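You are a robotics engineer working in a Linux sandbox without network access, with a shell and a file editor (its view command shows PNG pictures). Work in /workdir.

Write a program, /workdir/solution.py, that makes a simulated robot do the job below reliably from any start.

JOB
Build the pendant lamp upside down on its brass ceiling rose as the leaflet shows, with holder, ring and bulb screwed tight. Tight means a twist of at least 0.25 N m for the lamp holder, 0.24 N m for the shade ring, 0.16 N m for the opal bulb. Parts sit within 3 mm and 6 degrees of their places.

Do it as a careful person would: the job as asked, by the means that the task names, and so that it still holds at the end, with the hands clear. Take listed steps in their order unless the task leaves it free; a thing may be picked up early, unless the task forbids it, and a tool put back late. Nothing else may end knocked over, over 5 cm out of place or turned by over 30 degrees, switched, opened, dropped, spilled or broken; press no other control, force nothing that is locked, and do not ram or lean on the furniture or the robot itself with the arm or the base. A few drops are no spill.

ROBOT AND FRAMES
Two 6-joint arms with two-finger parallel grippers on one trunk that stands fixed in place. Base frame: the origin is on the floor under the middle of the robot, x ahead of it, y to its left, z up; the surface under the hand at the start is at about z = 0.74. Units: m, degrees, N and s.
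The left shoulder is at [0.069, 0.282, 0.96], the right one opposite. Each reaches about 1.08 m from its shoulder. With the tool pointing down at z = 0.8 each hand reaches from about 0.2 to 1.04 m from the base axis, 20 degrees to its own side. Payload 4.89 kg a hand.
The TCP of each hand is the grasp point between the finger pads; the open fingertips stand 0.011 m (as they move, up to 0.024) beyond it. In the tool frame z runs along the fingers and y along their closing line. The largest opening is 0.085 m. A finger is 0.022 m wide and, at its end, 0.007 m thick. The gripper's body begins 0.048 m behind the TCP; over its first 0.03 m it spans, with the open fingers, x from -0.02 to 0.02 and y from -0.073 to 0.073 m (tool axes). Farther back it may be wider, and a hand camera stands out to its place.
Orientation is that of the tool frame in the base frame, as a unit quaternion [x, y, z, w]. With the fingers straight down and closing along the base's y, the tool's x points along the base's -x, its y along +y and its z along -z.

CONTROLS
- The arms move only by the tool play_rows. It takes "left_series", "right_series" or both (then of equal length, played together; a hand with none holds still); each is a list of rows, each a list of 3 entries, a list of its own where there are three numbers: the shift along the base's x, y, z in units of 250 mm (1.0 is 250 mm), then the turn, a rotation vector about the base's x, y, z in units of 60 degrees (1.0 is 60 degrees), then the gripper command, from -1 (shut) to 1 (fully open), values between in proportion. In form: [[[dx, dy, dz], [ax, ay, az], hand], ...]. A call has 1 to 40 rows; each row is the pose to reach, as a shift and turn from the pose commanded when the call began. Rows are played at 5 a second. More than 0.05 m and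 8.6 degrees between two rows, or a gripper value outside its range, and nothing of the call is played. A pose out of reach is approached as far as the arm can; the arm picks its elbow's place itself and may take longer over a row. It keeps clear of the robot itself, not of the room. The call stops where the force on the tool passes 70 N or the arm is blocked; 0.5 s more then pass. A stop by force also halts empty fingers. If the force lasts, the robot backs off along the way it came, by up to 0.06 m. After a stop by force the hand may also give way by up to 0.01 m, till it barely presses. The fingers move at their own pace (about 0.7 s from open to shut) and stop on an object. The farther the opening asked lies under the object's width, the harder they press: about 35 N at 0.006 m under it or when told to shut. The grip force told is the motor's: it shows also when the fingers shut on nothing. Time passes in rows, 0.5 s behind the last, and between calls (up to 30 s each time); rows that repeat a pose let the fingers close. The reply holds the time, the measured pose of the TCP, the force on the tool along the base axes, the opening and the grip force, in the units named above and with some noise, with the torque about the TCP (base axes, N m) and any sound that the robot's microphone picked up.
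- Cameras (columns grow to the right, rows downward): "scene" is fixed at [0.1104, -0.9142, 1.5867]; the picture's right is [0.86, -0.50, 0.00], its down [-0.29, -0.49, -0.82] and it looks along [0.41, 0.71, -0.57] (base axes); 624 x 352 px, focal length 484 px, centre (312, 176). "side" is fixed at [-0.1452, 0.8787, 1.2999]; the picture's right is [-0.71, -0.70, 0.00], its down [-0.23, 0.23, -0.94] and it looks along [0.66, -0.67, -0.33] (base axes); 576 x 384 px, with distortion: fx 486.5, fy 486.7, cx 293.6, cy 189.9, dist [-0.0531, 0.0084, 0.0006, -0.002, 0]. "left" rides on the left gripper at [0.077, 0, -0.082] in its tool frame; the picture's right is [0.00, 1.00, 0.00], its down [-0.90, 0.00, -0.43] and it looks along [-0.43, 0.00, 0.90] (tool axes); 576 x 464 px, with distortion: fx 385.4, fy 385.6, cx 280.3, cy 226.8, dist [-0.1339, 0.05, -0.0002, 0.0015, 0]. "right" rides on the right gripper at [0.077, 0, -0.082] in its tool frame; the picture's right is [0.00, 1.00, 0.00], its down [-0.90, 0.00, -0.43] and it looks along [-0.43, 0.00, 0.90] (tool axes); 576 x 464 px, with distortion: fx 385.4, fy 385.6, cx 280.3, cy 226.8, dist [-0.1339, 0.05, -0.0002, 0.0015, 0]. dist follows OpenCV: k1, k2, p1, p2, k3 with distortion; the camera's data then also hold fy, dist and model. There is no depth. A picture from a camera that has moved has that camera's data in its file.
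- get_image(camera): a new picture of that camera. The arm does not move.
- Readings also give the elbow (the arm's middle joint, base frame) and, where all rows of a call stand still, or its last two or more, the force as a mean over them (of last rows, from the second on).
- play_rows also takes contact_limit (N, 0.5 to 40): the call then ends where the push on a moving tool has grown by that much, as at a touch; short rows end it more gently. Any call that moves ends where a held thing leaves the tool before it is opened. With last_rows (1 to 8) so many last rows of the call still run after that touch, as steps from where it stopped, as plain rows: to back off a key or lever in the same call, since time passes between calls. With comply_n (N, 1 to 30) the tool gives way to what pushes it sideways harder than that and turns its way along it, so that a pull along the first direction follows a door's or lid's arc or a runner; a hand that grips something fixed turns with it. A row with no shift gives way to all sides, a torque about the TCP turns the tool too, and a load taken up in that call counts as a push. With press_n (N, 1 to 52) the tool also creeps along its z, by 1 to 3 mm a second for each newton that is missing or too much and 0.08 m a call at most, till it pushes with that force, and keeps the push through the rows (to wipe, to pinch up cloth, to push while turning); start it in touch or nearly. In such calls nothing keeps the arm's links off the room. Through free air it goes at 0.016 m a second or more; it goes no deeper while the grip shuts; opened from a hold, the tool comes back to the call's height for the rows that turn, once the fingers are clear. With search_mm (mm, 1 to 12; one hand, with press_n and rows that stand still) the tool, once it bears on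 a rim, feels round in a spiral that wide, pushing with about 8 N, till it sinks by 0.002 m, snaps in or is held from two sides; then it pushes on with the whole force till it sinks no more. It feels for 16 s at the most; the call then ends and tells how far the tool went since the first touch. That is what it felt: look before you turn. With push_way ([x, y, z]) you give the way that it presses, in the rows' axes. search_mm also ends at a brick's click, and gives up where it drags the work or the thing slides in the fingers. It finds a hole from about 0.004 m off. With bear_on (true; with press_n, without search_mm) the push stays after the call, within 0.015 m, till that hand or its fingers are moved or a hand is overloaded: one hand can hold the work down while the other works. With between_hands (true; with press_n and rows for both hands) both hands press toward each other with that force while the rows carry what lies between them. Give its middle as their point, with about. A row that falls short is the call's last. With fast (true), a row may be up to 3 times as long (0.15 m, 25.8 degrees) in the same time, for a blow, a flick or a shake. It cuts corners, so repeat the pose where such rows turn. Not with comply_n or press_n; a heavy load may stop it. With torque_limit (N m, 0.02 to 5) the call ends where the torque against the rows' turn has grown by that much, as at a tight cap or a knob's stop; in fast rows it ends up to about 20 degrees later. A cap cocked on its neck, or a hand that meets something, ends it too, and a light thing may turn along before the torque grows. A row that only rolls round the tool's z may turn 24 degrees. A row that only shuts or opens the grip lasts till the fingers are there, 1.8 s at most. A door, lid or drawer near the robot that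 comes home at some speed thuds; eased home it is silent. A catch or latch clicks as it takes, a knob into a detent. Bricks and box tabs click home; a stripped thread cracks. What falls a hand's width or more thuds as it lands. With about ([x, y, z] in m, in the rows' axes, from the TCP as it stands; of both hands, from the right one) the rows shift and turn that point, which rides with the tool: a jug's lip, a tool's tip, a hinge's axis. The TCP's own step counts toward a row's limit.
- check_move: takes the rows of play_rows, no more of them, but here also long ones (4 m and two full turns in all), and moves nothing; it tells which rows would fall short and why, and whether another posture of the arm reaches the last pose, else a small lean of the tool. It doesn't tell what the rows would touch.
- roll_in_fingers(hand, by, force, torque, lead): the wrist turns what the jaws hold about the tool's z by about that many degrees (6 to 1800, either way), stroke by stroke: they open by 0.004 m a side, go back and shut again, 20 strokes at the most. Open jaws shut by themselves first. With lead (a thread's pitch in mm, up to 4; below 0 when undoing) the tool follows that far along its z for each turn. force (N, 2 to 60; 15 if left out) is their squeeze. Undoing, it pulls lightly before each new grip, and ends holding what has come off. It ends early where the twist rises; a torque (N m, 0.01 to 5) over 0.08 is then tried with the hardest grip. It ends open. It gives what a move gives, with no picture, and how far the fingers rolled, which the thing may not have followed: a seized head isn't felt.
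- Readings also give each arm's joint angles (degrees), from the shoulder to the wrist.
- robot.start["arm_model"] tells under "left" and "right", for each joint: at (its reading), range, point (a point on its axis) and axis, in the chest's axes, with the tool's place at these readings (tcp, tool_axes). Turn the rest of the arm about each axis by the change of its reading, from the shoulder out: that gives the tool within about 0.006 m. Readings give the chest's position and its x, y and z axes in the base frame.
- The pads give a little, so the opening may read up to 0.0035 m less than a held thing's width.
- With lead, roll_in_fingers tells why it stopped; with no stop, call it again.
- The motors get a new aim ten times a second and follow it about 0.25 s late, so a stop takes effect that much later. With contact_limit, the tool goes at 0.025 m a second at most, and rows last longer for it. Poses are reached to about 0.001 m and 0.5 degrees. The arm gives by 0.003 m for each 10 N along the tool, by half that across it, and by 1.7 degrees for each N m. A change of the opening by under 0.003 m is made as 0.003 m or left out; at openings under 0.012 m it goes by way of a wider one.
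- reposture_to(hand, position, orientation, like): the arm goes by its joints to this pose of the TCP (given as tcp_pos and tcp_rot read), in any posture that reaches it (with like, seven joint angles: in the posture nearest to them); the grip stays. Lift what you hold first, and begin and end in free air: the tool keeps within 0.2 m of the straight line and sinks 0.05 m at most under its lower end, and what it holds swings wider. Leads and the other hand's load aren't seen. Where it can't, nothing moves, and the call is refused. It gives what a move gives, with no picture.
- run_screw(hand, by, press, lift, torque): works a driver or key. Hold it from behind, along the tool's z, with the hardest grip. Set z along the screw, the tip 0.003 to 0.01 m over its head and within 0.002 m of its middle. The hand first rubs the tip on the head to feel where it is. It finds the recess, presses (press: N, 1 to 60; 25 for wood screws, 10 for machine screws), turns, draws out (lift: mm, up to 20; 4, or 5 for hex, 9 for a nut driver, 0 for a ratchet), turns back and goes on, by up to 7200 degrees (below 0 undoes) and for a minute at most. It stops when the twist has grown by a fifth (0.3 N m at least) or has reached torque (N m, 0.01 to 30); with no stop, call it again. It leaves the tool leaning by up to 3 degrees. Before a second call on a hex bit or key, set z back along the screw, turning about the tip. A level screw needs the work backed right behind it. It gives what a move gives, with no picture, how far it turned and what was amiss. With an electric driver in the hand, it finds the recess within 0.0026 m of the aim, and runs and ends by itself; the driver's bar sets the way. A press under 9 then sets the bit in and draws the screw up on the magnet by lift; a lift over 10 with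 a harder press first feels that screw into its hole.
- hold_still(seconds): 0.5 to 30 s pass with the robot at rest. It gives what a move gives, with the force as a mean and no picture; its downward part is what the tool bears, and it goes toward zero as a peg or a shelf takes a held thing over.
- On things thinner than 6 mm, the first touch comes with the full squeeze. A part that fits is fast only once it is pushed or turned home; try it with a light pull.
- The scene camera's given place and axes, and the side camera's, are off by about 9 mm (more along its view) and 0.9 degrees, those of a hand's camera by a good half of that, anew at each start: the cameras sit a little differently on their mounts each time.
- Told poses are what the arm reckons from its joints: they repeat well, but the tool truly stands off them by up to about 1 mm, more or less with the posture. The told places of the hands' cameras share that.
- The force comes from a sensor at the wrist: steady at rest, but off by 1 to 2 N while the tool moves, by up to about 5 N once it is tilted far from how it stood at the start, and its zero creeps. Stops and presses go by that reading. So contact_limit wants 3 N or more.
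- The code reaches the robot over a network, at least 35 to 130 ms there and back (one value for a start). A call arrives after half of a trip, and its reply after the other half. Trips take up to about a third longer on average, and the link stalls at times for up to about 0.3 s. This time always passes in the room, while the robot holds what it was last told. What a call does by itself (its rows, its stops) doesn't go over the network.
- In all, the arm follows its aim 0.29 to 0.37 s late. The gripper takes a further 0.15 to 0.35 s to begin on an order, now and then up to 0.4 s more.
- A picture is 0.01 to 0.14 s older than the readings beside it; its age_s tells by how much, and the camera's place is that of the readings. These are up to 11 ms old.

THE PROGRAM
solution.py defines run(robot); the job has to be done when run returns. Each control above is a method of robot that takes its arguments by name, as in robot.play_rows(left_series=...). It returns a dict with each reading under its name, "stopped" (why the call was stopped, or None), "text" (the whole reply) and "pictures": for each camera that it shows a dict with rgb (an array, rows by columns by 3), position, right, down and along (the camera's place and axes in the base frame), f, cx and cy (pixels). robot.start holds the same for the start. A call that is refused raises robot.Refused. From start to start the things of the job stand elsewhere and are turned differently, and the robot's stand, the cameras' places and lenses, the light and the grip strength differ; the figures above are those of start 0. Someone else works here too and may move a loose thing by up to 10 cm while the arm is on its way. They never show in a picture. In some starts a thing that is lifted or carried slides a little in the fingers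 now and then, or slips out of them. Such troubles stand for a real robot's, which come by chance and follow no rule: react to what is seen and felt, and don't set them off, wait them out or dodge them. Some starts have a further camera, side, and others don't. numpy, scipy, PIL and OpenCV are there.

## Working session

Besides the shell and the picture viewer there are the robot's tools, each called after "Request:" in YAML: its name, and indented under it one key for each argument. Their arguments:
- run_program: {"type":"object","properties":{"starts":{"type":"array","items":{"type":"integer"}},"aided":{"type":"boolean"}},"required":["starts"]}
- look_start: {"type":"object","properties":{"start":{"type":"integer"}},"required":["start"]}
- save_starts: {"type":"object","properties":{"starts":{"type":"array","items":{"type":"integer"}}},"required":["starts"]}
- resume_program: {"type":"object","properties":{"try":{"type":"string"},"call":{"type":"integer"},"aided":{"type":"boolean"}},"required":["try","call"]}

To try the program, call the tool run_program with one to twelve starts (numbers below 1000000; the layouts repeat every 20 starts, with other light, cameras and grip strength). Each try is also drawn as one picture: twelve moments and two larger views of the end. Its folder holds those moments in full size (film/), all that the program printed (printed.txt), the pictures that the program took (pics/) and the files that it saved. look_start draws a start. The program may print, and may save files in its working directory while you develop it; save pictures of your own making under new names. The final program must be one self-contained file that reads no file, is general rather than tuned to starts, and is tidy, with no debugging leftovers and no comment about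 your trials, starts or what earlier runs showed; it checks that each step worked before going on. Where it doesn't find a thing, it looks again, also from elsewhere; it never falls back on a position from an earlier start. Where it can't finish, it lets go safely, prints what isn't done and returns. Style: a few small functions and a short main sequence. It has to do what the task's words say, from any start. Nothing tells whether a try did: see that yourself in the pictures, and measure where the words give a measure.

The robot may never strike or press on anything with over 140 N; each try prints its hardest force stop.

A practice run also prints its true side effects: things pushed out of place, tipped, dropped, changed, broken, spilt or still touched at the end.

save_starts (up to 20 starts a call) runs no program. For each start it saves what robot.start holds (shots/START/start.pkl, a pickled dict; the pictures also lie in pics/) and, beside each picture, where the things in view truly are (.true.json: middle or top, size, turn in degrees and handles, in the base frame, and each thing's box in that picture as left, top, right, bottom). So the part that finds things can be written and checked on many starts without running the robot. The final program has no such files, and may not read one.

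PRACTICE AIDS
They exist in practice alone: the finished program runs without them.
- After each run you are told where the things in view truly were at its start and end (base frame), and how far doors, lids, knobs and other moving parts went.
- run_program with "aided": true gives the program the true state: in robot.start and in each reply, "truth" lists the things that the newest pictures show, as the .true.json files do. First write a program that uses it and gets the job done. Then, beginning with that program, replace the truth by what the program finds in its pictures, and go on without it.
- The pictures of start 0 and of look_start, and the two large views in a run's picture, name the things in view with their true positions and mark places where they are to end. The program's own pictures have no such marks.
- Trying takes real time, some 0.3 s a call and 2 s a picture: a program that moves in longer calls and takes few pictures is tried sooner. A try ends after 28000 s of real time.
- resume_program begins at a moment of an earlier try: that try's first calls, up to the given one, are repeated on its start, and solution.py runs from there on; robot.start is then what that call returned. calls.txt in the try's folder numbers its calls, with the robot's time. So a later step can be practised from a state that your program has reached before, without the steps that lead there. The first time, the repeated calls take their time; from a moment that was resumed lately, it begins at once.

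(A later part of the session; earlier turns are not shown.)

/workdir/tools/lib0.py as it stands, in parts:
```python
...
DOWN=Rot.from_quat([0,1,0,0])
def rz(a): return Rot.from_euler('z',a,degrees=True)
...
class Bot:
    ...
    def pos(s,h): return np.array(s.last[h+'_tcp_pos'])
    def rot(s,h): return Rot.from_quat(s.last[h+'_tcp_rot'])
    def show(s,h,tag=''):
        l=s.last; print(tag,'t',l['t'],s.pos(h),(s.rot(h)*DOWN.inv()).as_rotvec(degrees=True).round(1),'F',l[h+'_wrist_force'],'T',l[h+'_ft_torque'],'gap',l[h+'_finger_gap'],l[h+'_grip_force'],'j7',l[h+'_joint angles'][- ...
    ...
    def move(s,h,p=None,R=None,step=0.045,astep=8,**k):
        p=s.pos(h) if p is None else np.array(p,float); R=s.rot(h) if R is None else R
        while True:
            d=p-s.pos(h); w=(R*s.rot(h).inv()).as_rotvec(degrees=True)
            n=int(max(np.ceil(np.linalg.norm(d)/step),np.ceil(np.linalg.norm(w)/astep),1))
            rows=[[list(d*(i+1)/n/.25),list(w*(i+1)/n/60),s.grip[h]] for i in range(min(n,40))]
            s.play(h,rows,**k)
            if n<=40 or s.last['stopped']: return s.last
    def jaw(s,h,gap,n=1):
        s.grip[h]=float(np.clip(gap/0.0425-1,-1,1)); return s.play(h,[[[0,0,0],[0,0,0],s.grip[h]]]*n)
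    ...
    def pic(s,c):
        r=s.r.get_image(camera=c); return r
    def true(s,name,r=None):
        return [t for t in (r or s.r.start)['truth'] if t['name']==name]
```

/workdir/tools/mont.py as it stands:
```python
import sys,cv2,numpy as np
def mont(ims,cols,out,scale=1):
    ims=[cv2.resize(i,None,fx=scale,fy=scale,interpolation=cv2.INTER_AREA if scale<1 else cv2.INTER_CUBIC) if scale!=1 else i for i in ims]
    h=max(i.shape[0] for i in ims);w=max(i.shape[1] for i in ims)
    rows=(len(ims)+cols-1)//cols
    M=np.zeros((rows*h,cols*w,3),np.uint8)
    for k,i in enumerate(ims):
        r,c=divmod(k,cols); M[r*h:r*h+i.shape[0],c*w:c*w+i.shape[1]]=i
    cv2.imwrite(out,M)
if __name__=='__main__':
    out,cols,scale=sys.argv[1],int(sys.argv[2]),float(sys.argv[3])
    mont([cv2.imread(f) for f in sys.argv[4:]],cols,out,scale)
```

View /workdir/tmp/a.png

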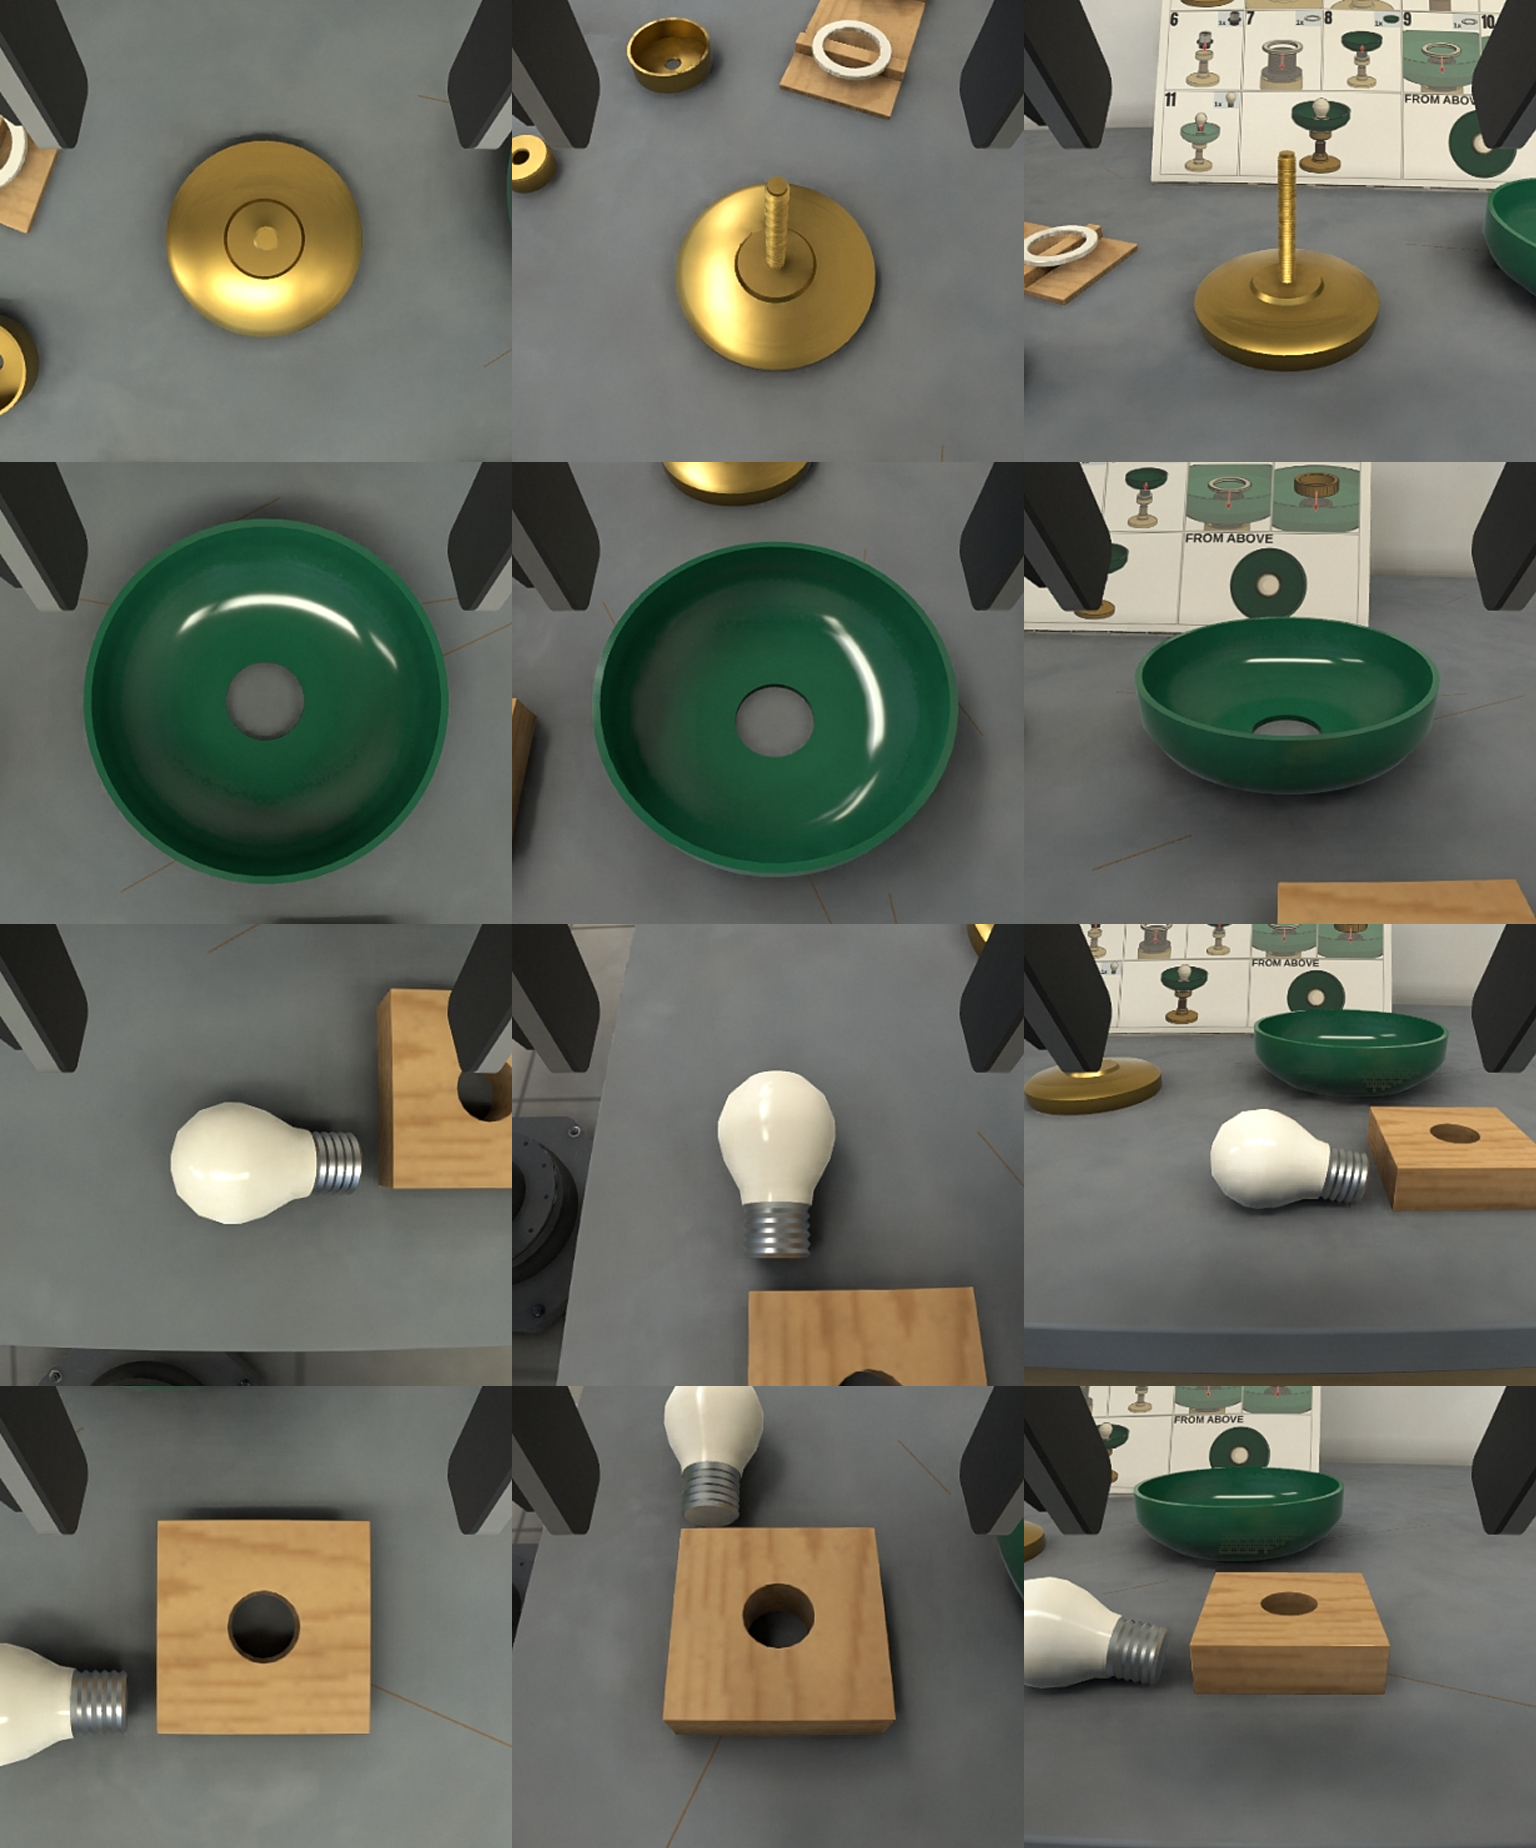

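View /workdir/tmp/b.png

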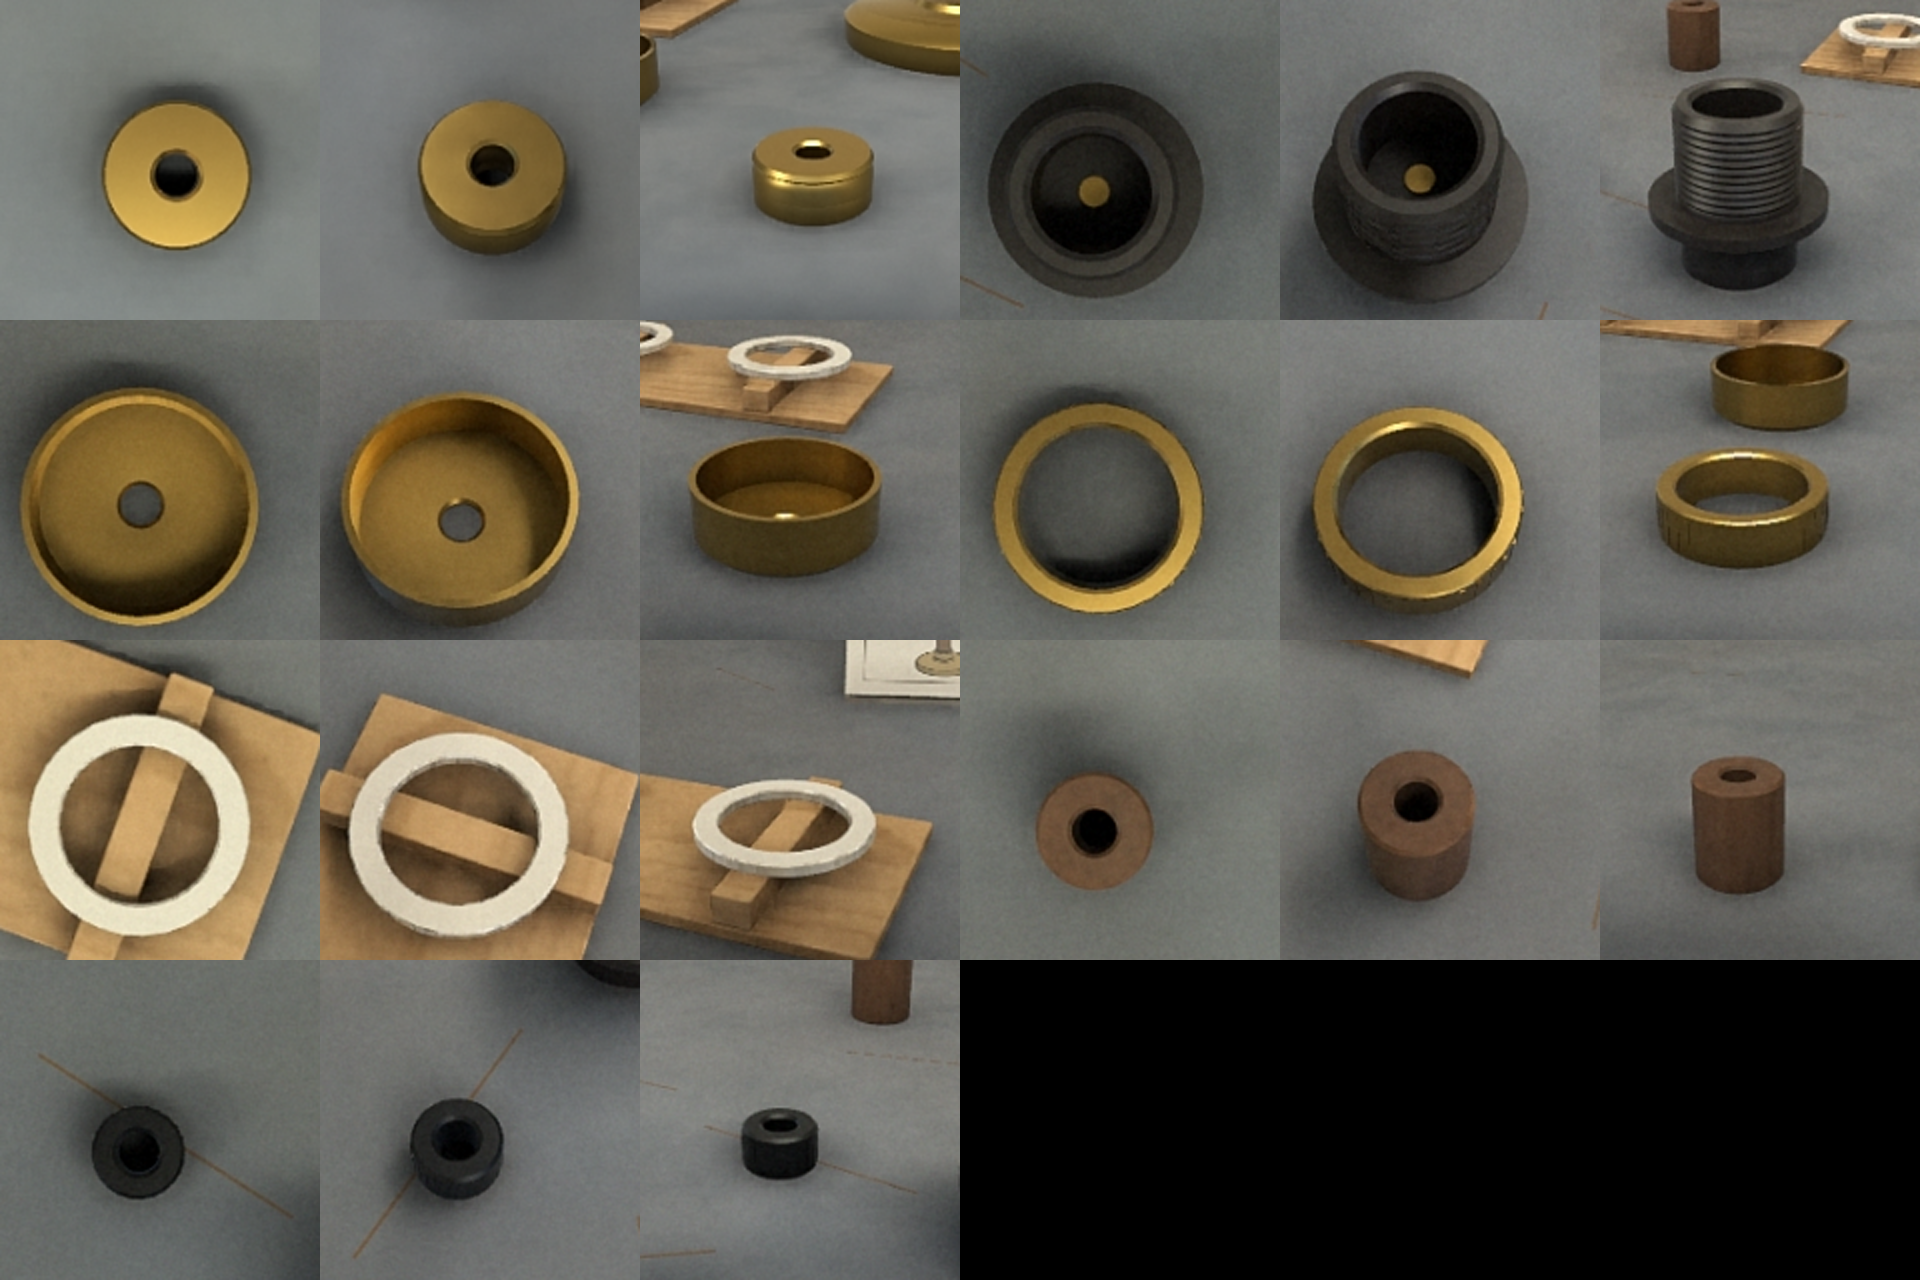

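```bash
cd /workdir; mkdir -p src; cat > tools/geo.py <<'E'
import numpy as np, cv2, pickle, sys
from scipy.spatial.transform import Rotation as Rot
from scipy.optimize import least_squares
from mont import mont
np.set_printoptions(suppress=True,precision=2,linewidth=200)
MOUNT=np.array([[0,1,0],[-0.9027,0,-0.4303],[-0.4303,0,0.9027]]).T
class View:
    def __init__(s,p,usetcp=True):
        s.p=p; s.R0=Rot.from_matrix(np.c_[p['right'],p['down'],p['along']]).as_matrix()
        s.c0=p['tcp']+s.R0@MOUNT.T@[0.077,0,-0.081] if usetcp else p['position']
        s.img=cv2.GaussianBlur(np.sqrt(p['rgb'].astype(np.float32)+4),(0,0),0.7); s.set(np.zeros(6))
    def set(s,m):
        s.R=s.R0@Rot.from_rotvec(m[3:]).as_matrix(); s.c=s.c0+s.R0@m[:3]
    def proj(s,P):
        q=(P-s.c)@s.R; x,y=q[...,0]/q[...,2],q[...,1]/q[...,2]; k1,k2,p1,p2,k3=s.p['dist']; r=x*x+y*y; g=1+r*(k1+r*(k2+r*k3))
        return np.stack([(x*g+2*p1*x*y+p2*(r+2*x*x))*s.p['f']+s.p['cx'],(y*g+p1*(r+2*y*y)+2*p2*x*y)*s.p['fy']+s.p['cy']],-1)
# r,z,crease
PROF={
'brass ceiling rose':[(0,0,0),(55,0,1),(55,9,1),(45,13.5,0),(33,16.5,0),(22,18,1),(20,21,1),(5,21,0),(5,97,0),(3.5,99,1),(0,99,0)],
'brass collar':[(5.5,0,0),(18,0,1),(18,15,0),(17.3,16,1),(6,16,0),(5.5,15,1)],
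'walnut sleeve':[(5.5,0,0),(14,0,1),(14,34,1),(5.5,34,1)],
'knurled spacer':[(5.5,0,0),(11.5,0,1),(11.5,13,0),(10.5,14,0),(5.5,14,1)],
'brass gallery':[(6,0,0),(29,0,1),(29,20,1),(26.5,20,1),(26.5,2,0),(6,2,1)],
'lamp holder':[(0,0,0),(18,0,1),(18,19,0),(28,19,0),(28,22,1),(19,22,0),(19,53,0),(16.5,56,1),(13.5,56,1),(13.5,32,0),(3.5,32,1),(0,32,0)],
'shade ring':[(19.5,0,1),(26,0,1),(26,14,0),(25.2,15,1),(20,15,1)],
'shade gasket':[(20,0,0),(27.5,0,0),(27.5,4,1),(20,4,1)],
'green glass shade':[(21,0,0),(40,0,0),(58,6,0),(72,17,0),(79,30,0),(80,48,1),(76.5,48,1),(75.5,30,0),(69,18,0),(56,9,0),(40,3,0),(21,3,1)],
'opal bulb':[(0,0,0),(12,0,1),(13,2,0),(13,19,1),(14,26,0),(17,33,0),(21.5,42,0),(23.5,51,0),(22.3,58,0),(18,66,0),(10,72,0),(0,74,0)],
'bulb holder':[(13.5,0,0),(60,0,-1),(60,24,-1),(13.5,24,1)],
}
def frame(ax):
    ax=ax/np.linalg.norm(ax); u=np.cross([0.3,1,0.01],ax);u/=np.linalg.norm(u); return np.c_[u,np.cross(ax,u),ax]
def inside(prof):
    M=np.zeros((440,360),np.uint8); cv2.fillPoly(M,[np.round(prof[:,:2]*4+[0,8]).astype(np.int32)],1)
    M=cv2.erode(M,np.ones((3,3),np.uint8))
    return lambda P:M[np.clip(np.round(P[...,2]*4+8),0,439).astype(int),np.clip(np.round(np.hypot(P[...,0],P[...,1])*4),0,359).astype(int)]>0
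def samples(prof,cam):
    n=len(prof); out=[]; nx=np.roll(prof,-1,0); d=nx-prof; rho=np.hypot(*cam[:2]); phi=np.arctan2(cam[1],cam[0])
    face=lambda i,a:d[i,1]*(rho*np.cos(a-phi)-prof[i,0])-d[i,0]*(cam[2]-prof[i,1])
    for i in range(n):
        r,z,cr=prof[i]
        if r>0 and cr>=0:
            a=np.linspace(0,2*np.pi,int(20+r*3),endpoint=False); f0,f1=face(i-1,a)>0,face(i,a)>0
            for t in a[(f0!=f1)|(f0&(cr>0))]: out.append((i,0,t,0))
        if abs(d[i,1])>1e-6 and r+nx[i,0]>0 and cr>=0:
            c=(d[i,0]*(cam[2]-z)/d[i,1]+r)/rho
            if abs(c)<1:
                m=max(1,int(np.hypot(*d[i,:2])/2))
                for t in (np.arange(m)+.5)/m:
                    for sg in(1,-1): out.append((i,t,phi+sg*np.arccos(c),1))
    S=np.array(out); P,T=pts(prof,S); v=cam-P; v/=np.linalg.norm(v,axis=1)[:,None]
    return S[~inside(prof)(P[:,None]+v[:,None]*np.arange(1,170,.7)[:,None]).any(1)]
def pts(prof,S):
    i=S[:,0].astype(int); d=(np.roll(prof,-1,0)-prof)[i]; q=prof[i]+d*S[:,1:2]; c,s=np.cos(S[:,2]),np.sin(S[:,2])
    T=np.where(S[:,3:4]>0,np.c_[d[:,0]*c,d[:,0]*s,d[:,1]],np.c_[-s,c,0*c])
    return np.c_[q[:,0]*c,q[:,0]*s,q[:,1]],T/np.linalg.norm(T,axis=1)[:,None]
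def edges(v,u,n,w):
    o=np.arange(-w-1,w+1.01,.25); q=(u[:,None]+n[:,None]*o[:,None]).astype(np.float32)
    c=cv2.remap(v.img,q[...,0],q[...,1],cv2.INTER_CUBIC); g=np.linalg.norm(c[:,4:]-c[:,:-4],axis=2); o=o[2:-2]
    pk=(g[:,1:-1]>=g[:,:-2])&(g[:,1:-1]>g[:,2:]); k=(pk*g[:,1:-1]*np.exp(-.5*(o[1:-1]/w)**2*2)).argmax(1)+1; j=np.arange(len(u))
    a,b,cc=g[j,k-1],g[j,k],g[j,k+1]
    return o[k]+.125*(a-cc)/np.minimum(a-2*b+cc,-1e-6)*pk.any(1),b*pk.any(1)
def solve(L,truth,usetcp,free,show=None):
    V=[View(p,usetcp) for p in L]; prof={k:np.array(v,float) for k,v in PROF.items()}
    keys=sorted({(p['tag'],p['hand']) for p in L}); names=sorted(PROF)
    x={('m','left'):np.zeros(6),('m','right'):np.zeros(6)}
    for k in keys: x[k]=np.array(truth[k[0]]['centre'][:2])*1000
    x['opal bulb','right']=np.array([535,-256,752.5,90,77])
    for n in names: x['p',n]=np.zeros(prof[n][:,:2].size)
    def pose(x,k):
        if k[0]=='opal bulb':
            a,t=np.radians(x[k][3:]); return x[k][:3]/1000,frame(np.array([np.cos(a)*np.sin(t),np.sin(a)*np.sin(t),np.cos(t)]))
        return np.r_[x[k]/1000,truth[k[0]]['foot_top_z'][0]+x['z',k[1]][0]/1000],np.eye(3)
    x['z','left']=np.zeros(1);x['z','right']=np.zeros(1)
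    def pr(x,n):
        q=prof[n].copy(); dq=x['p',n].reshape(-1,2); q[:,0]+=dq[:,0]*(q[:,0]>0); q[:,1]+=dq[:,1]*(q[:,1]<q[:,1].max()); return q
    for it,w in enumerate([14,10,7,5,3,3,2.5,2,2,1.5]):
        obs=[]
        for v in V:
            k=(v.p['tag'],v.p['hand']); v.set(x['m',k[1]]/1000); o,F=pose(x,k); q=pr(x,k[0]); S=samples(q,(v.c-o)@F*1000); P,T=pts(q,S)
            u=v.proj(o+P@F.T/1000); t=v.proj(o+(P+.1*T)@F.T/1000)-u; n=t[:,::-1]*[1,-1]/np.linalg.norm(t,axis=1)[:,None]
            d,g=edges(v,u,n,w); obs.append((v,k,S,u+n*d[:,None],n,np.minimum(g/.6,1),u))
        act=[k for k in x if k[0]!='p' or (free and it>=4)]; sp=np.cumsum([len(x[k]) for k in act])[:-1]
        def res(z,per=False):
            y=dict(x); y.update(zip(act,np.split(z,sp))); r=[]
            for v,k,S,e,n,wt,_ in obs:
                v.set(y['m',k[1]]/1000); o,F=pose(y,k); r.append(((v.proj(o+pts(pr(y,k[0]),S)[0]@F.T/1000)-e)*n).sum(1)*wt)
            if per: return r
            return np.concatenate(r+[y[k]*.4 for k in act if k[0]=='p'])
        s=least_squares(res,np.concatenate([x[k] for k in act]),loss='soft_l1',f_scale=max(.3,w/8),max_nfev=6); x.update(zip(act,np.split(s.x,sp)))
    r=res(s.x,True); print('median',np.median(abs(np.concatenate(r))),s.cost)
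    for k in x:
        if k[0]=='p':
            if free: print(repr(k[1])+':',[(round(float(a),1),round(float(b),1),int(c)) for a,b,c in pr(x,k[1])],',')
        elif k[0] in truth and k[0]!='opal bulb': print(k,x[k]-np.array(truth[k[0]]['centre'][:2])*1000)
        else: print(k,x[k])
    ims=[]
    for v,k,S,e,n,wt,u in obs:
        c=(u.min(0)+u.max(0))/2; sc=300/(np.ptp(u,axis=0).max()+14); A=np.array([[-sc,0,150+c[0]*sc],[0,-sc,150+c[1]*sc]])
        im=cv2.warpAffine(v.p['rgb'][...,::-1].copy(),A,(300,300),flags=cv2.INTER_CUBIC)
        for q in u@A[:,:2].T+A[:,2]: cv2.circle(im,tuple(np.round(q).astype(int)),1,(255,0,255),-1)
        ims.append(im)
    mont(ims[1:33:3]+ims[2:33:3],6,'tmp/a.png')
if __name__=='__main__':
    import json
    L=pickle.load(open('runs/003_start0/log.pkl','rb')); truth={t['name']:t for t in json.load(open('shots/0/pics/000_scene.true.json'))['things']}
    solve(L,truth,True,True)
E
time python3 tools/geo.py
```

```text
median 0.22016100613493447 739.9671826739926
('m', 'left') [-5.37  6.86  0.39  1.33 -0.34  0.75]
('m', 'right') [ 1.29  3.59  6.95  0.24  9.87 -1.45]
('brass ceiling rose', 'left') [0.23 0.83]
('brass ceiling rose', 'right') [0.42 0.29]
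('brass collar', 'right') [ 0.02 -0.32]
('brass gallery', 'left') [-0.15  0.24]
('bulb holder', 'right') [ 0.39 -0.36]
('green glass shade', 'right') [ 0.16 -0.44]
('knurled spacer', 'left') [ 1.43 -4.58]
('lamp holder', 'left') [0.14 0.45]
('opal bulb', 'right') [ 535.09 -255.72  752.61   89.73   77.08]
('shade gasket', 'left') [-0.27  0.57]
('shade ring', 'left') [0.09 0.63]
('walnut sleeve', 'left') [ 3.13 -8.  ]
'brass ceiling rose': [(0.0, 0.0, 0), (53.6, -0.9, 1), (55.3, 11.8, 1), (45.0, 13.5, 0), (33.0, 16.5, 0), (22.1, 19.0, 1), (20.1, 21.9, 1), (4.9, 21.3, 0), (4.8, 97.0, 0), (4.5, 99.0, 1), (0.0, 99.0, 0)] ,
'brass collar': [(5.6, 0.4, 0), (18.0, 0.7, 1), (17.2, 14.8, 0), (17.1, 16.0, 1), (5.8, 16.0, 0), (5.2, 14.9, 1)] ,
'brass gallery': [(6.4, 1.1, 0), (28.9, 2.1, 1), (28.8, 20.0, 1), (27.1, 20.0, 1), (22.5, 2.1, 0), (6.0, 1.4, 1)] ,
'bulb holder': [(13.3, 0.7, 0), (60.0, 0.0, -1), (60.0, 24.0, -1), (13.5, 24.0, 1)] ,
'green glass shade': [(20.5, -0.0, 0), (40.0, 0.0, 0), (58.0, 6.0, 0), (72.9, 15.3, 0), (78.8, 27.2, 0), (80.4, 48.0, 1), (76.8, 48.0, 1), (75.4, 30.0, 0), (69.0, 18.0, 0), (56.0, 9.0, 0), (40.0, 3.0, 0), (20.5, 3.7, 1)] ,
'knurled spacer': [(6.7, 0.3, 0), (11.6, -0.4, 1), (10.1, 13.9, 0), (10.2, 14.0, 0), (6.4, 14.0, 1)] ,
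'lamp holder': [(0.0, -0.0, 0), (18.7, 1.2, 1), (17.9, 19.0, 0), (28.0, 20.9, 0), (28.3, 25.0, 1), (20.0, 17.2, 0), (18.5, 56.2, 0), (15.0, 56.0, 1), (13.3, 56.0, 1), (204.8, 32.0, 0), (3.8, 35.8, 1), (0.0, 32.0, 0)] ,
'opal bulb': [(0.0, -0.2, 0), (9.7, -0.6, 1), (12.5, 0.7, 0), (13.0, 19.5, 1), (12.7, 17.0, 0), (15.4, 24.8, 0), (22.5, 41.0, 0), (24.0, 51.4, 0), (22.2, 57.6, 0), (20.1, 63.2, 0), (11.9, 71.3, 0), (0.0, 74.0, 0)] ,
'shade gasket': [(22.7, -0.2, 0), (27.3, 0.2, 0), (28.2, 4.0, 1), (20.3, 4.0, 1)] ,
'shade ring': [(20.9, 0.4, 1), (26.1, 0.8, 1), (26.0, 15.0, 0), (26.0, 15.0, 1), (20.3, 15.0, 1)] ,
'walnut sleeve': [(5.5, 0.0, 0), (12.2, -3.3, 1), (13.4, 34.0, 1), (5.4, 34.0, 1)] ,
('z', 'left') [-0.71]
('z', 'right') [-0.02]
real	0m40.736s
user	0m48.142s
sys	0m0.566s
```

View /workdir/tmp/a.png

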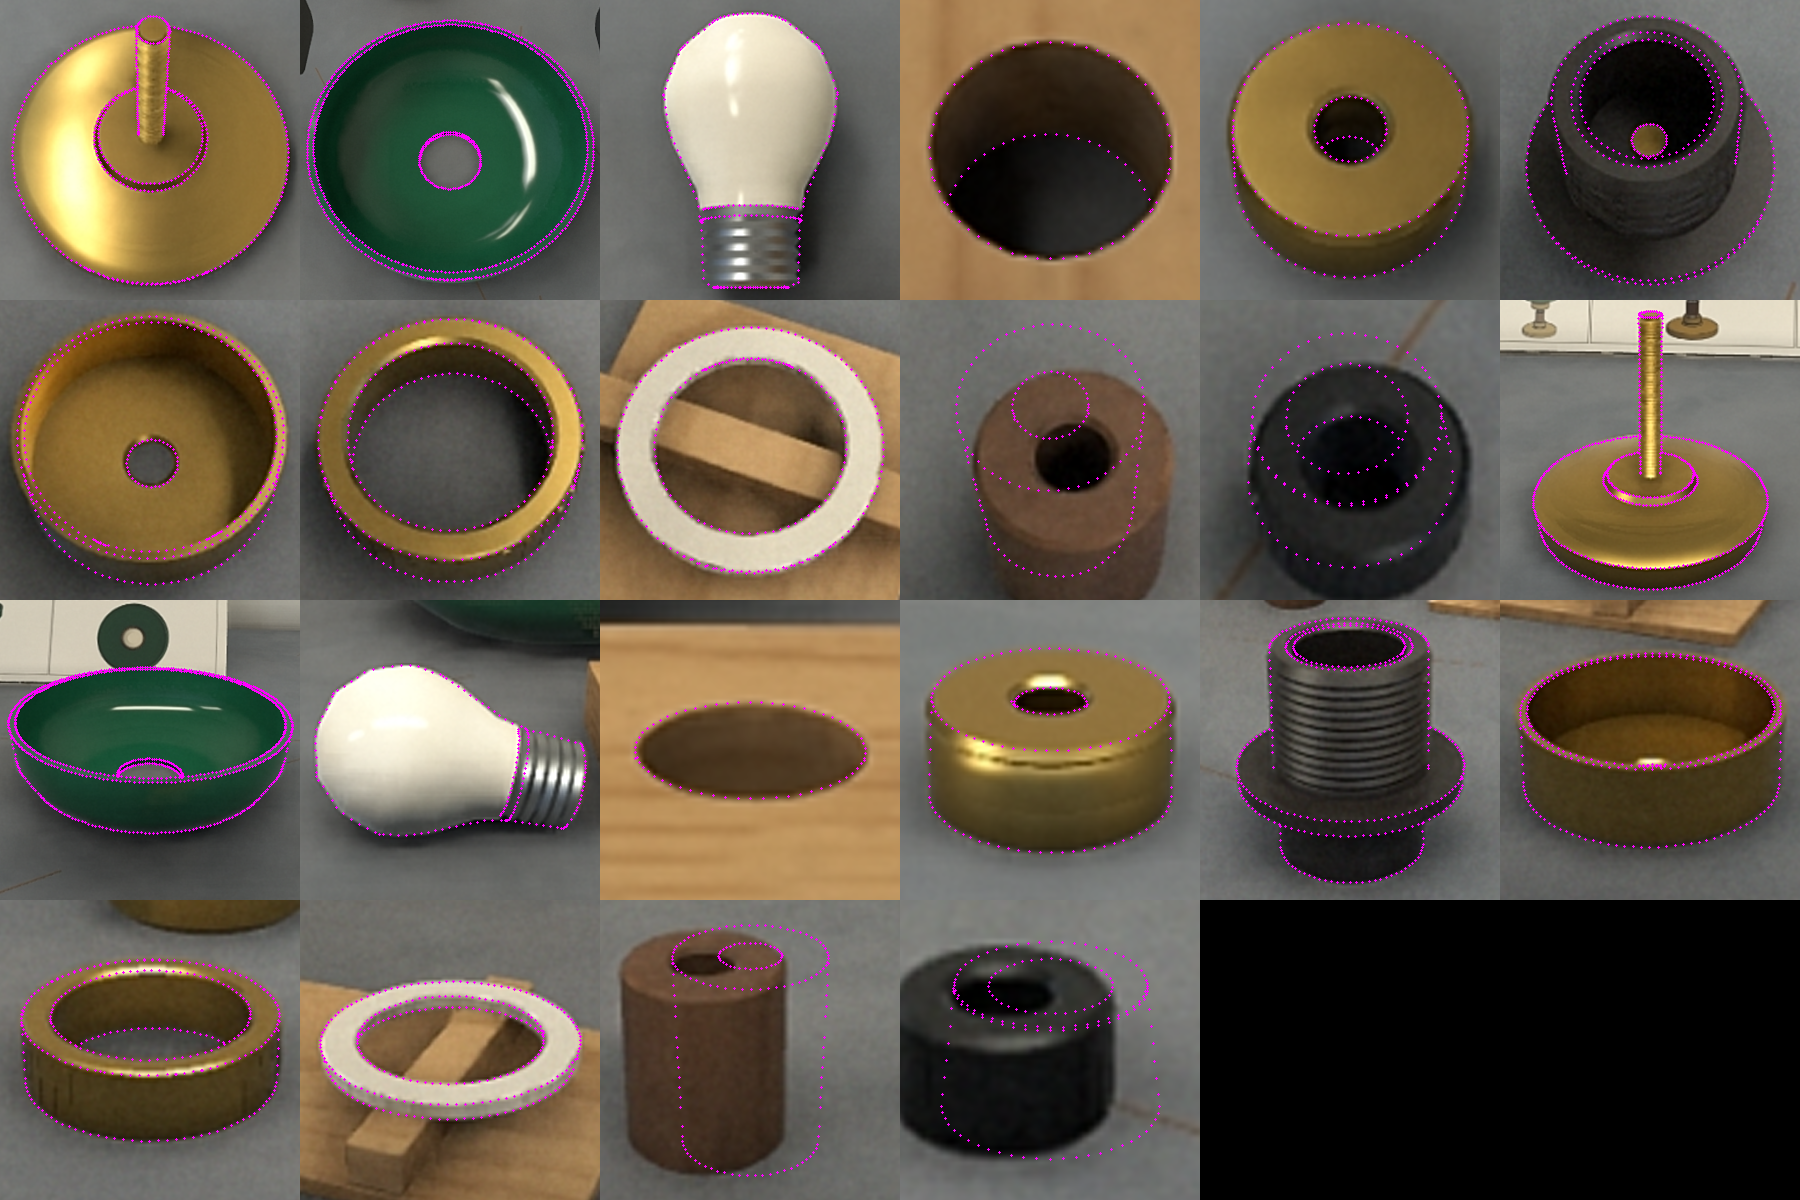

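```bash
cd /workdir; python3 - <<'E'
import re
s=open('tools/geo.py').read()
s=s.replace("x={('m','left'):np.zeros(6),('m','right'):np.zeros(6)}","x={('m','left'):np.array([-5.37,6.86,.39,1.33,-.34,.75]),('m','right'):np.array([1.29,3.59,6.95,.24,9.87,-1.45])}")
s=s.replace("[14,10,7,5,3,3,2.5,2,2,1.5]","[3,2,2,2,2,1.5,1.5]")
a=s.index("PROF={");b=s.index("def frame")
s=s[:a]+'''PROF={
'brass ceiling rose':[(0,0,0),(54.5,0,0),(55,11.5,1),(45,15,0),(33,17.5,0),(22,19,1),(20,22,1),(4.9,22,0),(4.9,97.5,0),(4,99,1),(0,99,0)],
'brass collar':[(5.5,0,0),(18,0.5,0),(18,15,0),(17.2,16,1),(6,16,0),(5.4,15,1)],
'walnut sleeve':[(5.5,0,0),(14,0.5,0),(14,33.7,1),(5.5,33.5,1)],
'knurled spacer':[(5.5,0,0),(11.3,0.7,0),(11.3,13,0),(10.5,14,0),(5.5,13.5,1)],
'brass gallery':[(6,0,0),(29,2,0),(29,20,1),(27,20,1),(27,2,0),(6,2,1)],
'lamp holder':[(0,0,0),(18.5,1,0),(18.5,21,0),(28,21,0),(28,25,1),(19,25,0),(19,54,0),(16.5,56,0),(13.4,56,1),(13.4,35.5,0),(3.8,35.5,1),(0,35.5,0)],
'shade ring':[(20,0,0),(26,0.8,0),(26,14.7,1),(20,14.7,1)],
'shade gasket':[(20.3,0,0),(28,0,0),(28,4,1),(20.3,4,1)],
'green glass shade':[(20.5,0,0),(40,0,0),(58,6,0),(73,15.5,0),(79,27,0),(80.3,48,1),(76.8,48,1),(75.5,30,0),(69,18,0),(56,9,0),(40,3.7,0),(20.5,3.7,1)],
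'opal bulb':[(0,0,0),(10,0,0),(12.7,1,0),(12.7,19.5,1),(13.8,20,0),(15.4,25,0),(22.5,41,0),(24,51,0),(20.3,63,0),(12,71.3,0),(0,74,0)],
'bulb holder':[(13.5,0,0),(60,0,-1),(60,24,-1),(13.5,24,1)],
}
'''+s[b:]
s=s.replace("    solve(L,truth,True,True)","    solve(L,truth,False,False);solve(L,truth,True,False);solve(L,truth,True,True)").replace("*(q[:,1]<q[:,1].max())","").replace("y[k]*.4","y[k]*1.5")
open('tools/geo.py','w').write(s)
E
python3 tools/geo.py
```

```text
median 0.2645354231635616 685.7409941227437
('m', 'left') [-5.79  6.34  1.81 -0.11  1.1   2.13]
('m', 'right') [ 1.37  3.13  7.63 -0.34  9.95 -1.31]
('brass ceiling rose', 'left') [ 0.68 -1.  ]
('brass ceiling rose', 'right') [0.28 1.3 ]
('brass collar', 'right') [-0.3   0.67]
('brass gallery', 'left') [ 0.26 -1.6 ]
('bulb holder', 'right') [0.   0.69]
('green glass shade', 'right') [-0.04  0.78]
('knurled spacer', 'left') [ 0.17 -1.45]
('lamp holder', 'left') [ 0.45 -1.46]
('opal bulb', 'right') [ 534.8  -254.85  751.93   89.55   77.76]
('shade gasket', 'left') [ 0.15 -1.49]
('shade ring', 'left') [ 0.21 -1.36]
('walnut sleeve', 'left') [-0.19 -1.6 ]
('z', 'left') [-0.68]
('z', 'right') [-1.11]
median 0.2480182076664576 654.2845933971223
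('m', 'left') [-5.81  7.51  1.4   3.52  0.91 -0.13]
('m', 'right') [ 1.37  3.56  7.21  0.03  9.59 -1.46]
('brass ceiling rose', 'left') [0.09 0.74]
('brass ceiling rose', 'right') [0.46 0.25]
('brass collar', 'right') [-0.01 -0.3 ]
('brass gallery', 'left') [-0.2   0.09]
('bulb holder', 'right') [ 0.38 -0.34]
('green glass shade', 'right') [ 0.16 -0.43]
('knurled spacer', 'left') [-0.15  0.35]
('lamp holder', 'left') [0.01 0.24]
('opal bulb', 'right') [ 535.09 -255.87  753.07   89.74   77.71]
('shade gasket', 'left') [-0.26  0.36]
('shade ring', 'left') [0.02 0.38]
('walnut sleeve', 'left') [-0.46 -0.05]
('z', 'left') [-0.28]
('z', 'right') [0.02]
median 0.18686508643585284 472.33641874886
('m', 'left') [-5.84  7.3   0.88  2.6   1.2  -0.27]
('m', 'right') [ 1.3   3.59  7.11  0.25  9.86 -1.67]
('brass ceiling rose', 'left') [0.13 0.81]
('brass ceiling rose', 'right') [0.45 0.29]
('brass collar', 'right') [ 0.04 -0.29]
('brass gallery', 'left') [-0.23  0.15]
('bulb holder', 'right') [ 0.4  -0.33]
('green glass shade', 'right') [ 0.15 -0.45]
('knurled spacer', 'left') [-0.1   0.32]
('lamp holder', 'left') [0.06 0.3 ]
('opal bulb', 'right') [ 535.12 -255.86  752.8    89.77   77.41]
('shade gasket', 'left') [-0.27  0.44]
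('shade ring', 'left') [0.07 0.48]
('walnut sleeve', 'left') [-0.44 -0.05]
'brass ceiling rose': [(0.0, 0.0, 0), (53.6, -0.9, 0), (55.2, 11.7, 1), (45.0, 15.0, 0), (33.0, 17.5, 0), (22.1, 18.9, 1), (20.1, 21.8, 1), (4.7, 22.0, 0), (4.8, 97.6, 0), (4.4, 99.0, 1), (0.0, 99.0, 0)] ,
'brass collar': [(5.6, 0.2, 0), (18.0, 0.8, 0), (17.2, 15.8, 0), (17.1, 16.0, 1), (5.9, 16.0, 0), (5.2, 14.9, 1)] ,
'brass gallery': [(6.7, -0.6, 0), (28.8, 1.9, 0), (29.2, 19.9, 1), (27.0, 20.0, 1), (27.0, 2.0, 0), (6.4, 2.9, 1)] ,
'bulb holder': [(13.3, 0.6, 0), (60.0, 0.0, -1), (60.0, 24.0, -1), (13.5, 23.9, 1)] ,
'green glass shade': [(20.5, 0.0, 0), (40.0, -0.0, 0), (58.0, 6.0, 0), (73.6, 16.1, 0), (78.8, 27.1, 0), (80.4, 48.0, 1), (76.8, 48.2, 1), (75.5, 30.0, 0), (69.0, 18.0, 0), (56.0, 9.0, 0), (40.0, 3.7, 0), (20.5, 3.7, 1)] ,
'knurled spacer': [(5.3, 0.9, 0), (11.4, 0.7, 0), (11.6, 12.8, 0), (10.4, 13.8, 0), (5.1, 13.0, 1)] ,
'lamp holder': [(0.0, 0.0, 0), (18.6, 1.0, 0), (18.5, 21.0, 0), (28.0, 20.6, 0), (28.2, 24.7, 1), (20.1, 25.0, 0), (18.5, 55.6, 0), (16.3, 56.8, 0), (13.4, 54.7, 1), (13.2, 35.5, 0), (3.8, 35.4, 1), (0.0, 35.5, 0)] ,
'opal bulb': [(0.0, 0.2, 0), (10.0, -0.3, 0), (12.5, 0.8, 0), (13.1, 19.6, 1), (13.7, 19.9, 0), (14.5, 25.2, 0), (22.3, 40.5, 0), (24.1, 51.5, 0), (20.3, 63.0, 0), (12.0, 71.3, 0), (0.0, 74.3, 0)] ,
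'shade gasket': [(20.7, 0.5, 0), (27.6, 0.2, 0), (28.1, 3.8, 1), (20.2, 3.7, 1)] ,
'shade ring': [(20.7, 0.3, 0), (26.0, 0.5, 0), (25.8, 14.6, 1), (20.2, 14.2, 1)] ,
'walnut sleeve': [(5.4, -0.0, 0), (14.0, 0.8, 0), (14.1, 33.2, 1), (5.2, 33.3, 1)] ,
('z', 'left') [-0.22]
('z', 'right') [-0.07]
```

```bash
cd /workdir; cat > tools/truth.py <<'E'
import json,glob
def truth(s):
    th={}
    for f in glob.glob(f'/workdir/shots/{s%20}/pics/*.true.json'):
        for t in json.load(open(f))['things']: th[(t['name'],tuple(t['centre']))]=t
    return list(th.values())
E
cd tools; python3 - <<'E'
from truth import *
import numpy as np
for s in range(20):
    o=[]
    for t in sorted(truth(s),key=lambda t:t['name']):
        if t['name'] in('gasket holder','pendant leaflet'): continue
        c=t['centre'];o.append('%s %2.0f/%2.0f'%(t['name'].split()[-1][:3] if t['name']!='bulb holder' else 'blk',min(99,100*np.hypot(c[0]-.06,c[1]-.42)),min(99,100*np.hypot(c[0]-.06,c[1]+.42))))
    print('%2d'%s,' '.join(o))
E
cd ..; cat tools/lib0.py - > solution.py <<'E'
def run(robot):
    b=Bot(robot); h='right'; log=[]
    def shot(h,tag):
        r=b.pic(h); p=r['pictures'][h]; p.update(hand=h,tag=tag,tcp=b.pos(h),rot=b.rot(h).as_quat(),gap=b.last[h+'_finger_gap']); log.append(p)
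    for tgt in ([0.8,0.097,0.95],[0.8,0.097,0.88],[0.7,0,0.9]):
        r=robot.check_move(right_series=[[list((tgt-b.pos(h))/.25),[0,0,0],1]]); print({k:v for k,v in r.items() if k!='truth'})
    r=robot.check_move(right_series=[[[0,0,0],[0,0,1.5*i],1] for i in range(1,4)]); print({k:v for k,v in r.items() if k!='truth'})
    r=robot.check_move(right_series=[[[0,.5*i,0],[0,0,0],1] for i in range(1,5)]); print({k:v for k,v in r.items() if k!='truth'})
    b.move(h,[0.56,-0.09,0.78]); b.show(h)
    for g in (.085,.07,.056,.04,.025,.01,0):
        b.jaw(h,g); b.show(h,g)
        b.move(h,[0.56,-0.09,0.745],step=0.002,contact_limit=3); b.show(h,'touch')
        b.move(h,[0.56,-0.09,0.772]); shot(h,g)
    b.jaw(h,.04); b.move(h,[0.56,-0.09,0.9]); b.move(h,[0.707,-0.062,0.9]);b.move(h,[0.707,-0.062,0.82]); b.show(h)
    b.jaw(h,0,3); b.show(h,'shut'); b.move(h,[0.707,-0.062,0.83],step=.002,contact_limit=25); b.show(h,'lift'); print(b.last['text'])
    b.last=robot.hold_still(seconds=1); b.show(h,'weigh')
    if abs(b.last['right_wrist_force'][2])<15:
        b.move(h,[0.6,-0.085,0.83],rz(50)*DOWN,step=.02); b.move(h,[0.6,-0.085,0.82],step=.002); b.show(h); b.jaw(h,.04); b.move(h,[0.6,-0.085,0.95])
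    else: b.jaw(h,.04); b.move(h,[0.707,-0.062,0.95])
    pickle.dump(log,open('log.pkl','wb'))
E
```

```text
 0 ros 81/74 col 64/65 gal 66/77 blk 89/52 sha 97/69 spa 59/96 hol 55/87 bul 80/52 gas 77/95 gas 77/87 rin 56/71 sle 74/99
 1 ros 77/84 col 69/88 gal 88/97 blk 91/63 sha 99/84 spa 94/99 hol 66/95 bul 85/67 gas 78/99 gas 81/99 rin 77/63 sle 61/73
 2 ros 80/70 col 62/78 gal 71/99 blk 91/63 sha 99/78 spa 69/90 hol 79/86 bul 94/84 gas 85/99 gas 87/99 rin 90/92 sle 72/98
 3 ros 77/84 col 83/99 gal 95/97 blk 84/66 sha 99/77 spa 58/85 hol 61/99 bul 93/64 gas 85/99 gas 84/99 rin 69/69 sle 71/98
 4 ros 81/90 col 95/95 gal 65/91 blk 87/64 sha 95/79 spa 58/94 hol 58/81 bul 70/73 gas 83/99 gas 84/99 rin 90/99 sle 92/99
 5 ros 68/58 col 72/76 gal 45/93 blk 81/55 sha 96/77 spa 51/90 hol 59/99 bul 90/57 gas 74/99 gas 80/99 rin 85/90 sle 50/82
 6 ros 63/81 col 69/99 gal 73/97 blk 87/64 sha 84/87 spa 61/96 hol 73/99 bul 75/69 gas 83/99 gas 85/99 rin 99/88 sle 84/99
 7 ros 85/83 col 70/99 gal 65/71 blk 89/52 sha 98/70 spa 62/87 hol 52/78 bul 73/57 gas 75/96 gas 80/92 rin 98/52 sle 80/65
 8 ros 85/84 col 50/80 gal 64/66 blk 81/55 sha 91/71 spa 51/98 hol 75/71 bul 74/50 gas 63/91 gas 61/82 rin 70/58 sle 53/71
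 9 ros 87/91 col 77/84 gal 78/77 blk 84/59 sha 97/81 spa 84/99 hol 58/99 bul 88/68 gas 66/99 gas 68/92 rin 69/68 sle 89/99
10 ros 71/81 col 62/61 gal 61/94 blk 77/57 sha 85/76 spa 59/83 hol 47/91 bul 72/64 gas 70/99 gas 71/99 rin 51/85 sle 61/69
11 ros 78/77 col 93/97 gal 64/72 blk 95/61 sha 99/80 spa 69/95 hol 60/87 bul 86/74 gas 82/99 gas 84/97 rin 93/89 sle 96/99
12 ros 90/83 col 55/76 gal 78/66 blk 92/57 sha 99/79 spa 55/83 hol 70/59 bul 81/55 gas 80/99 gas 79/91 rin 68/80 sle 70/73
13 ros 82/79 col 77/87 gal 66/99 blk 95/61 sha 99/80 spa 66/79 hol 68/95 bul 83/61 gas 88/99 gas 91/99 rin 76/65 sle 58/87
14 ros 85/85 col 61/77 gal 55/83 blk 92/57 sha 99/78 spa 62/88 hol 72/81 bul 77/73 gas 80/99 gas 80/92 rin 85/68 sle 81/60
15 ros 81/78 col 86/94 gal 59/89 blk 88/58 sha 99/75 spa 64/72 hol 55/77 bul 81/62 gas 79/99 gas 78/95 rin 95/87 sle 55/93
16 ros 70/82 col 63/86 gal 46/91 blk 77/57 sha 89/73 spa 68/90 hol 51/79 bul 71/61 gas 75/99 gas 76/99 rin 60/67 sle 54/94
17 ros 79/73 col 68/83 gal 76/99 blk 96/56 sha 99/74 spa 65/63 hol 59/84 bul 97/73 gas 83/96 gas 86/90 rin 85/59 sle 65/75
18 ros 93/85 col 86/66 gal 81/73 blk 99/61 sha 99/82 spa 73/93 hol 82/88 bul 99/63 gas 91/99 gas 94/99 rin 75/64 sle 82/95
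19 ros 86/74 col 58/74 gal 66/79 blk 89/52 sha 99/76 spa 68/96 hol 47/89 bul 99/57 gas 79/94 gas 80/87 rin 79/53 sle 62/69
```

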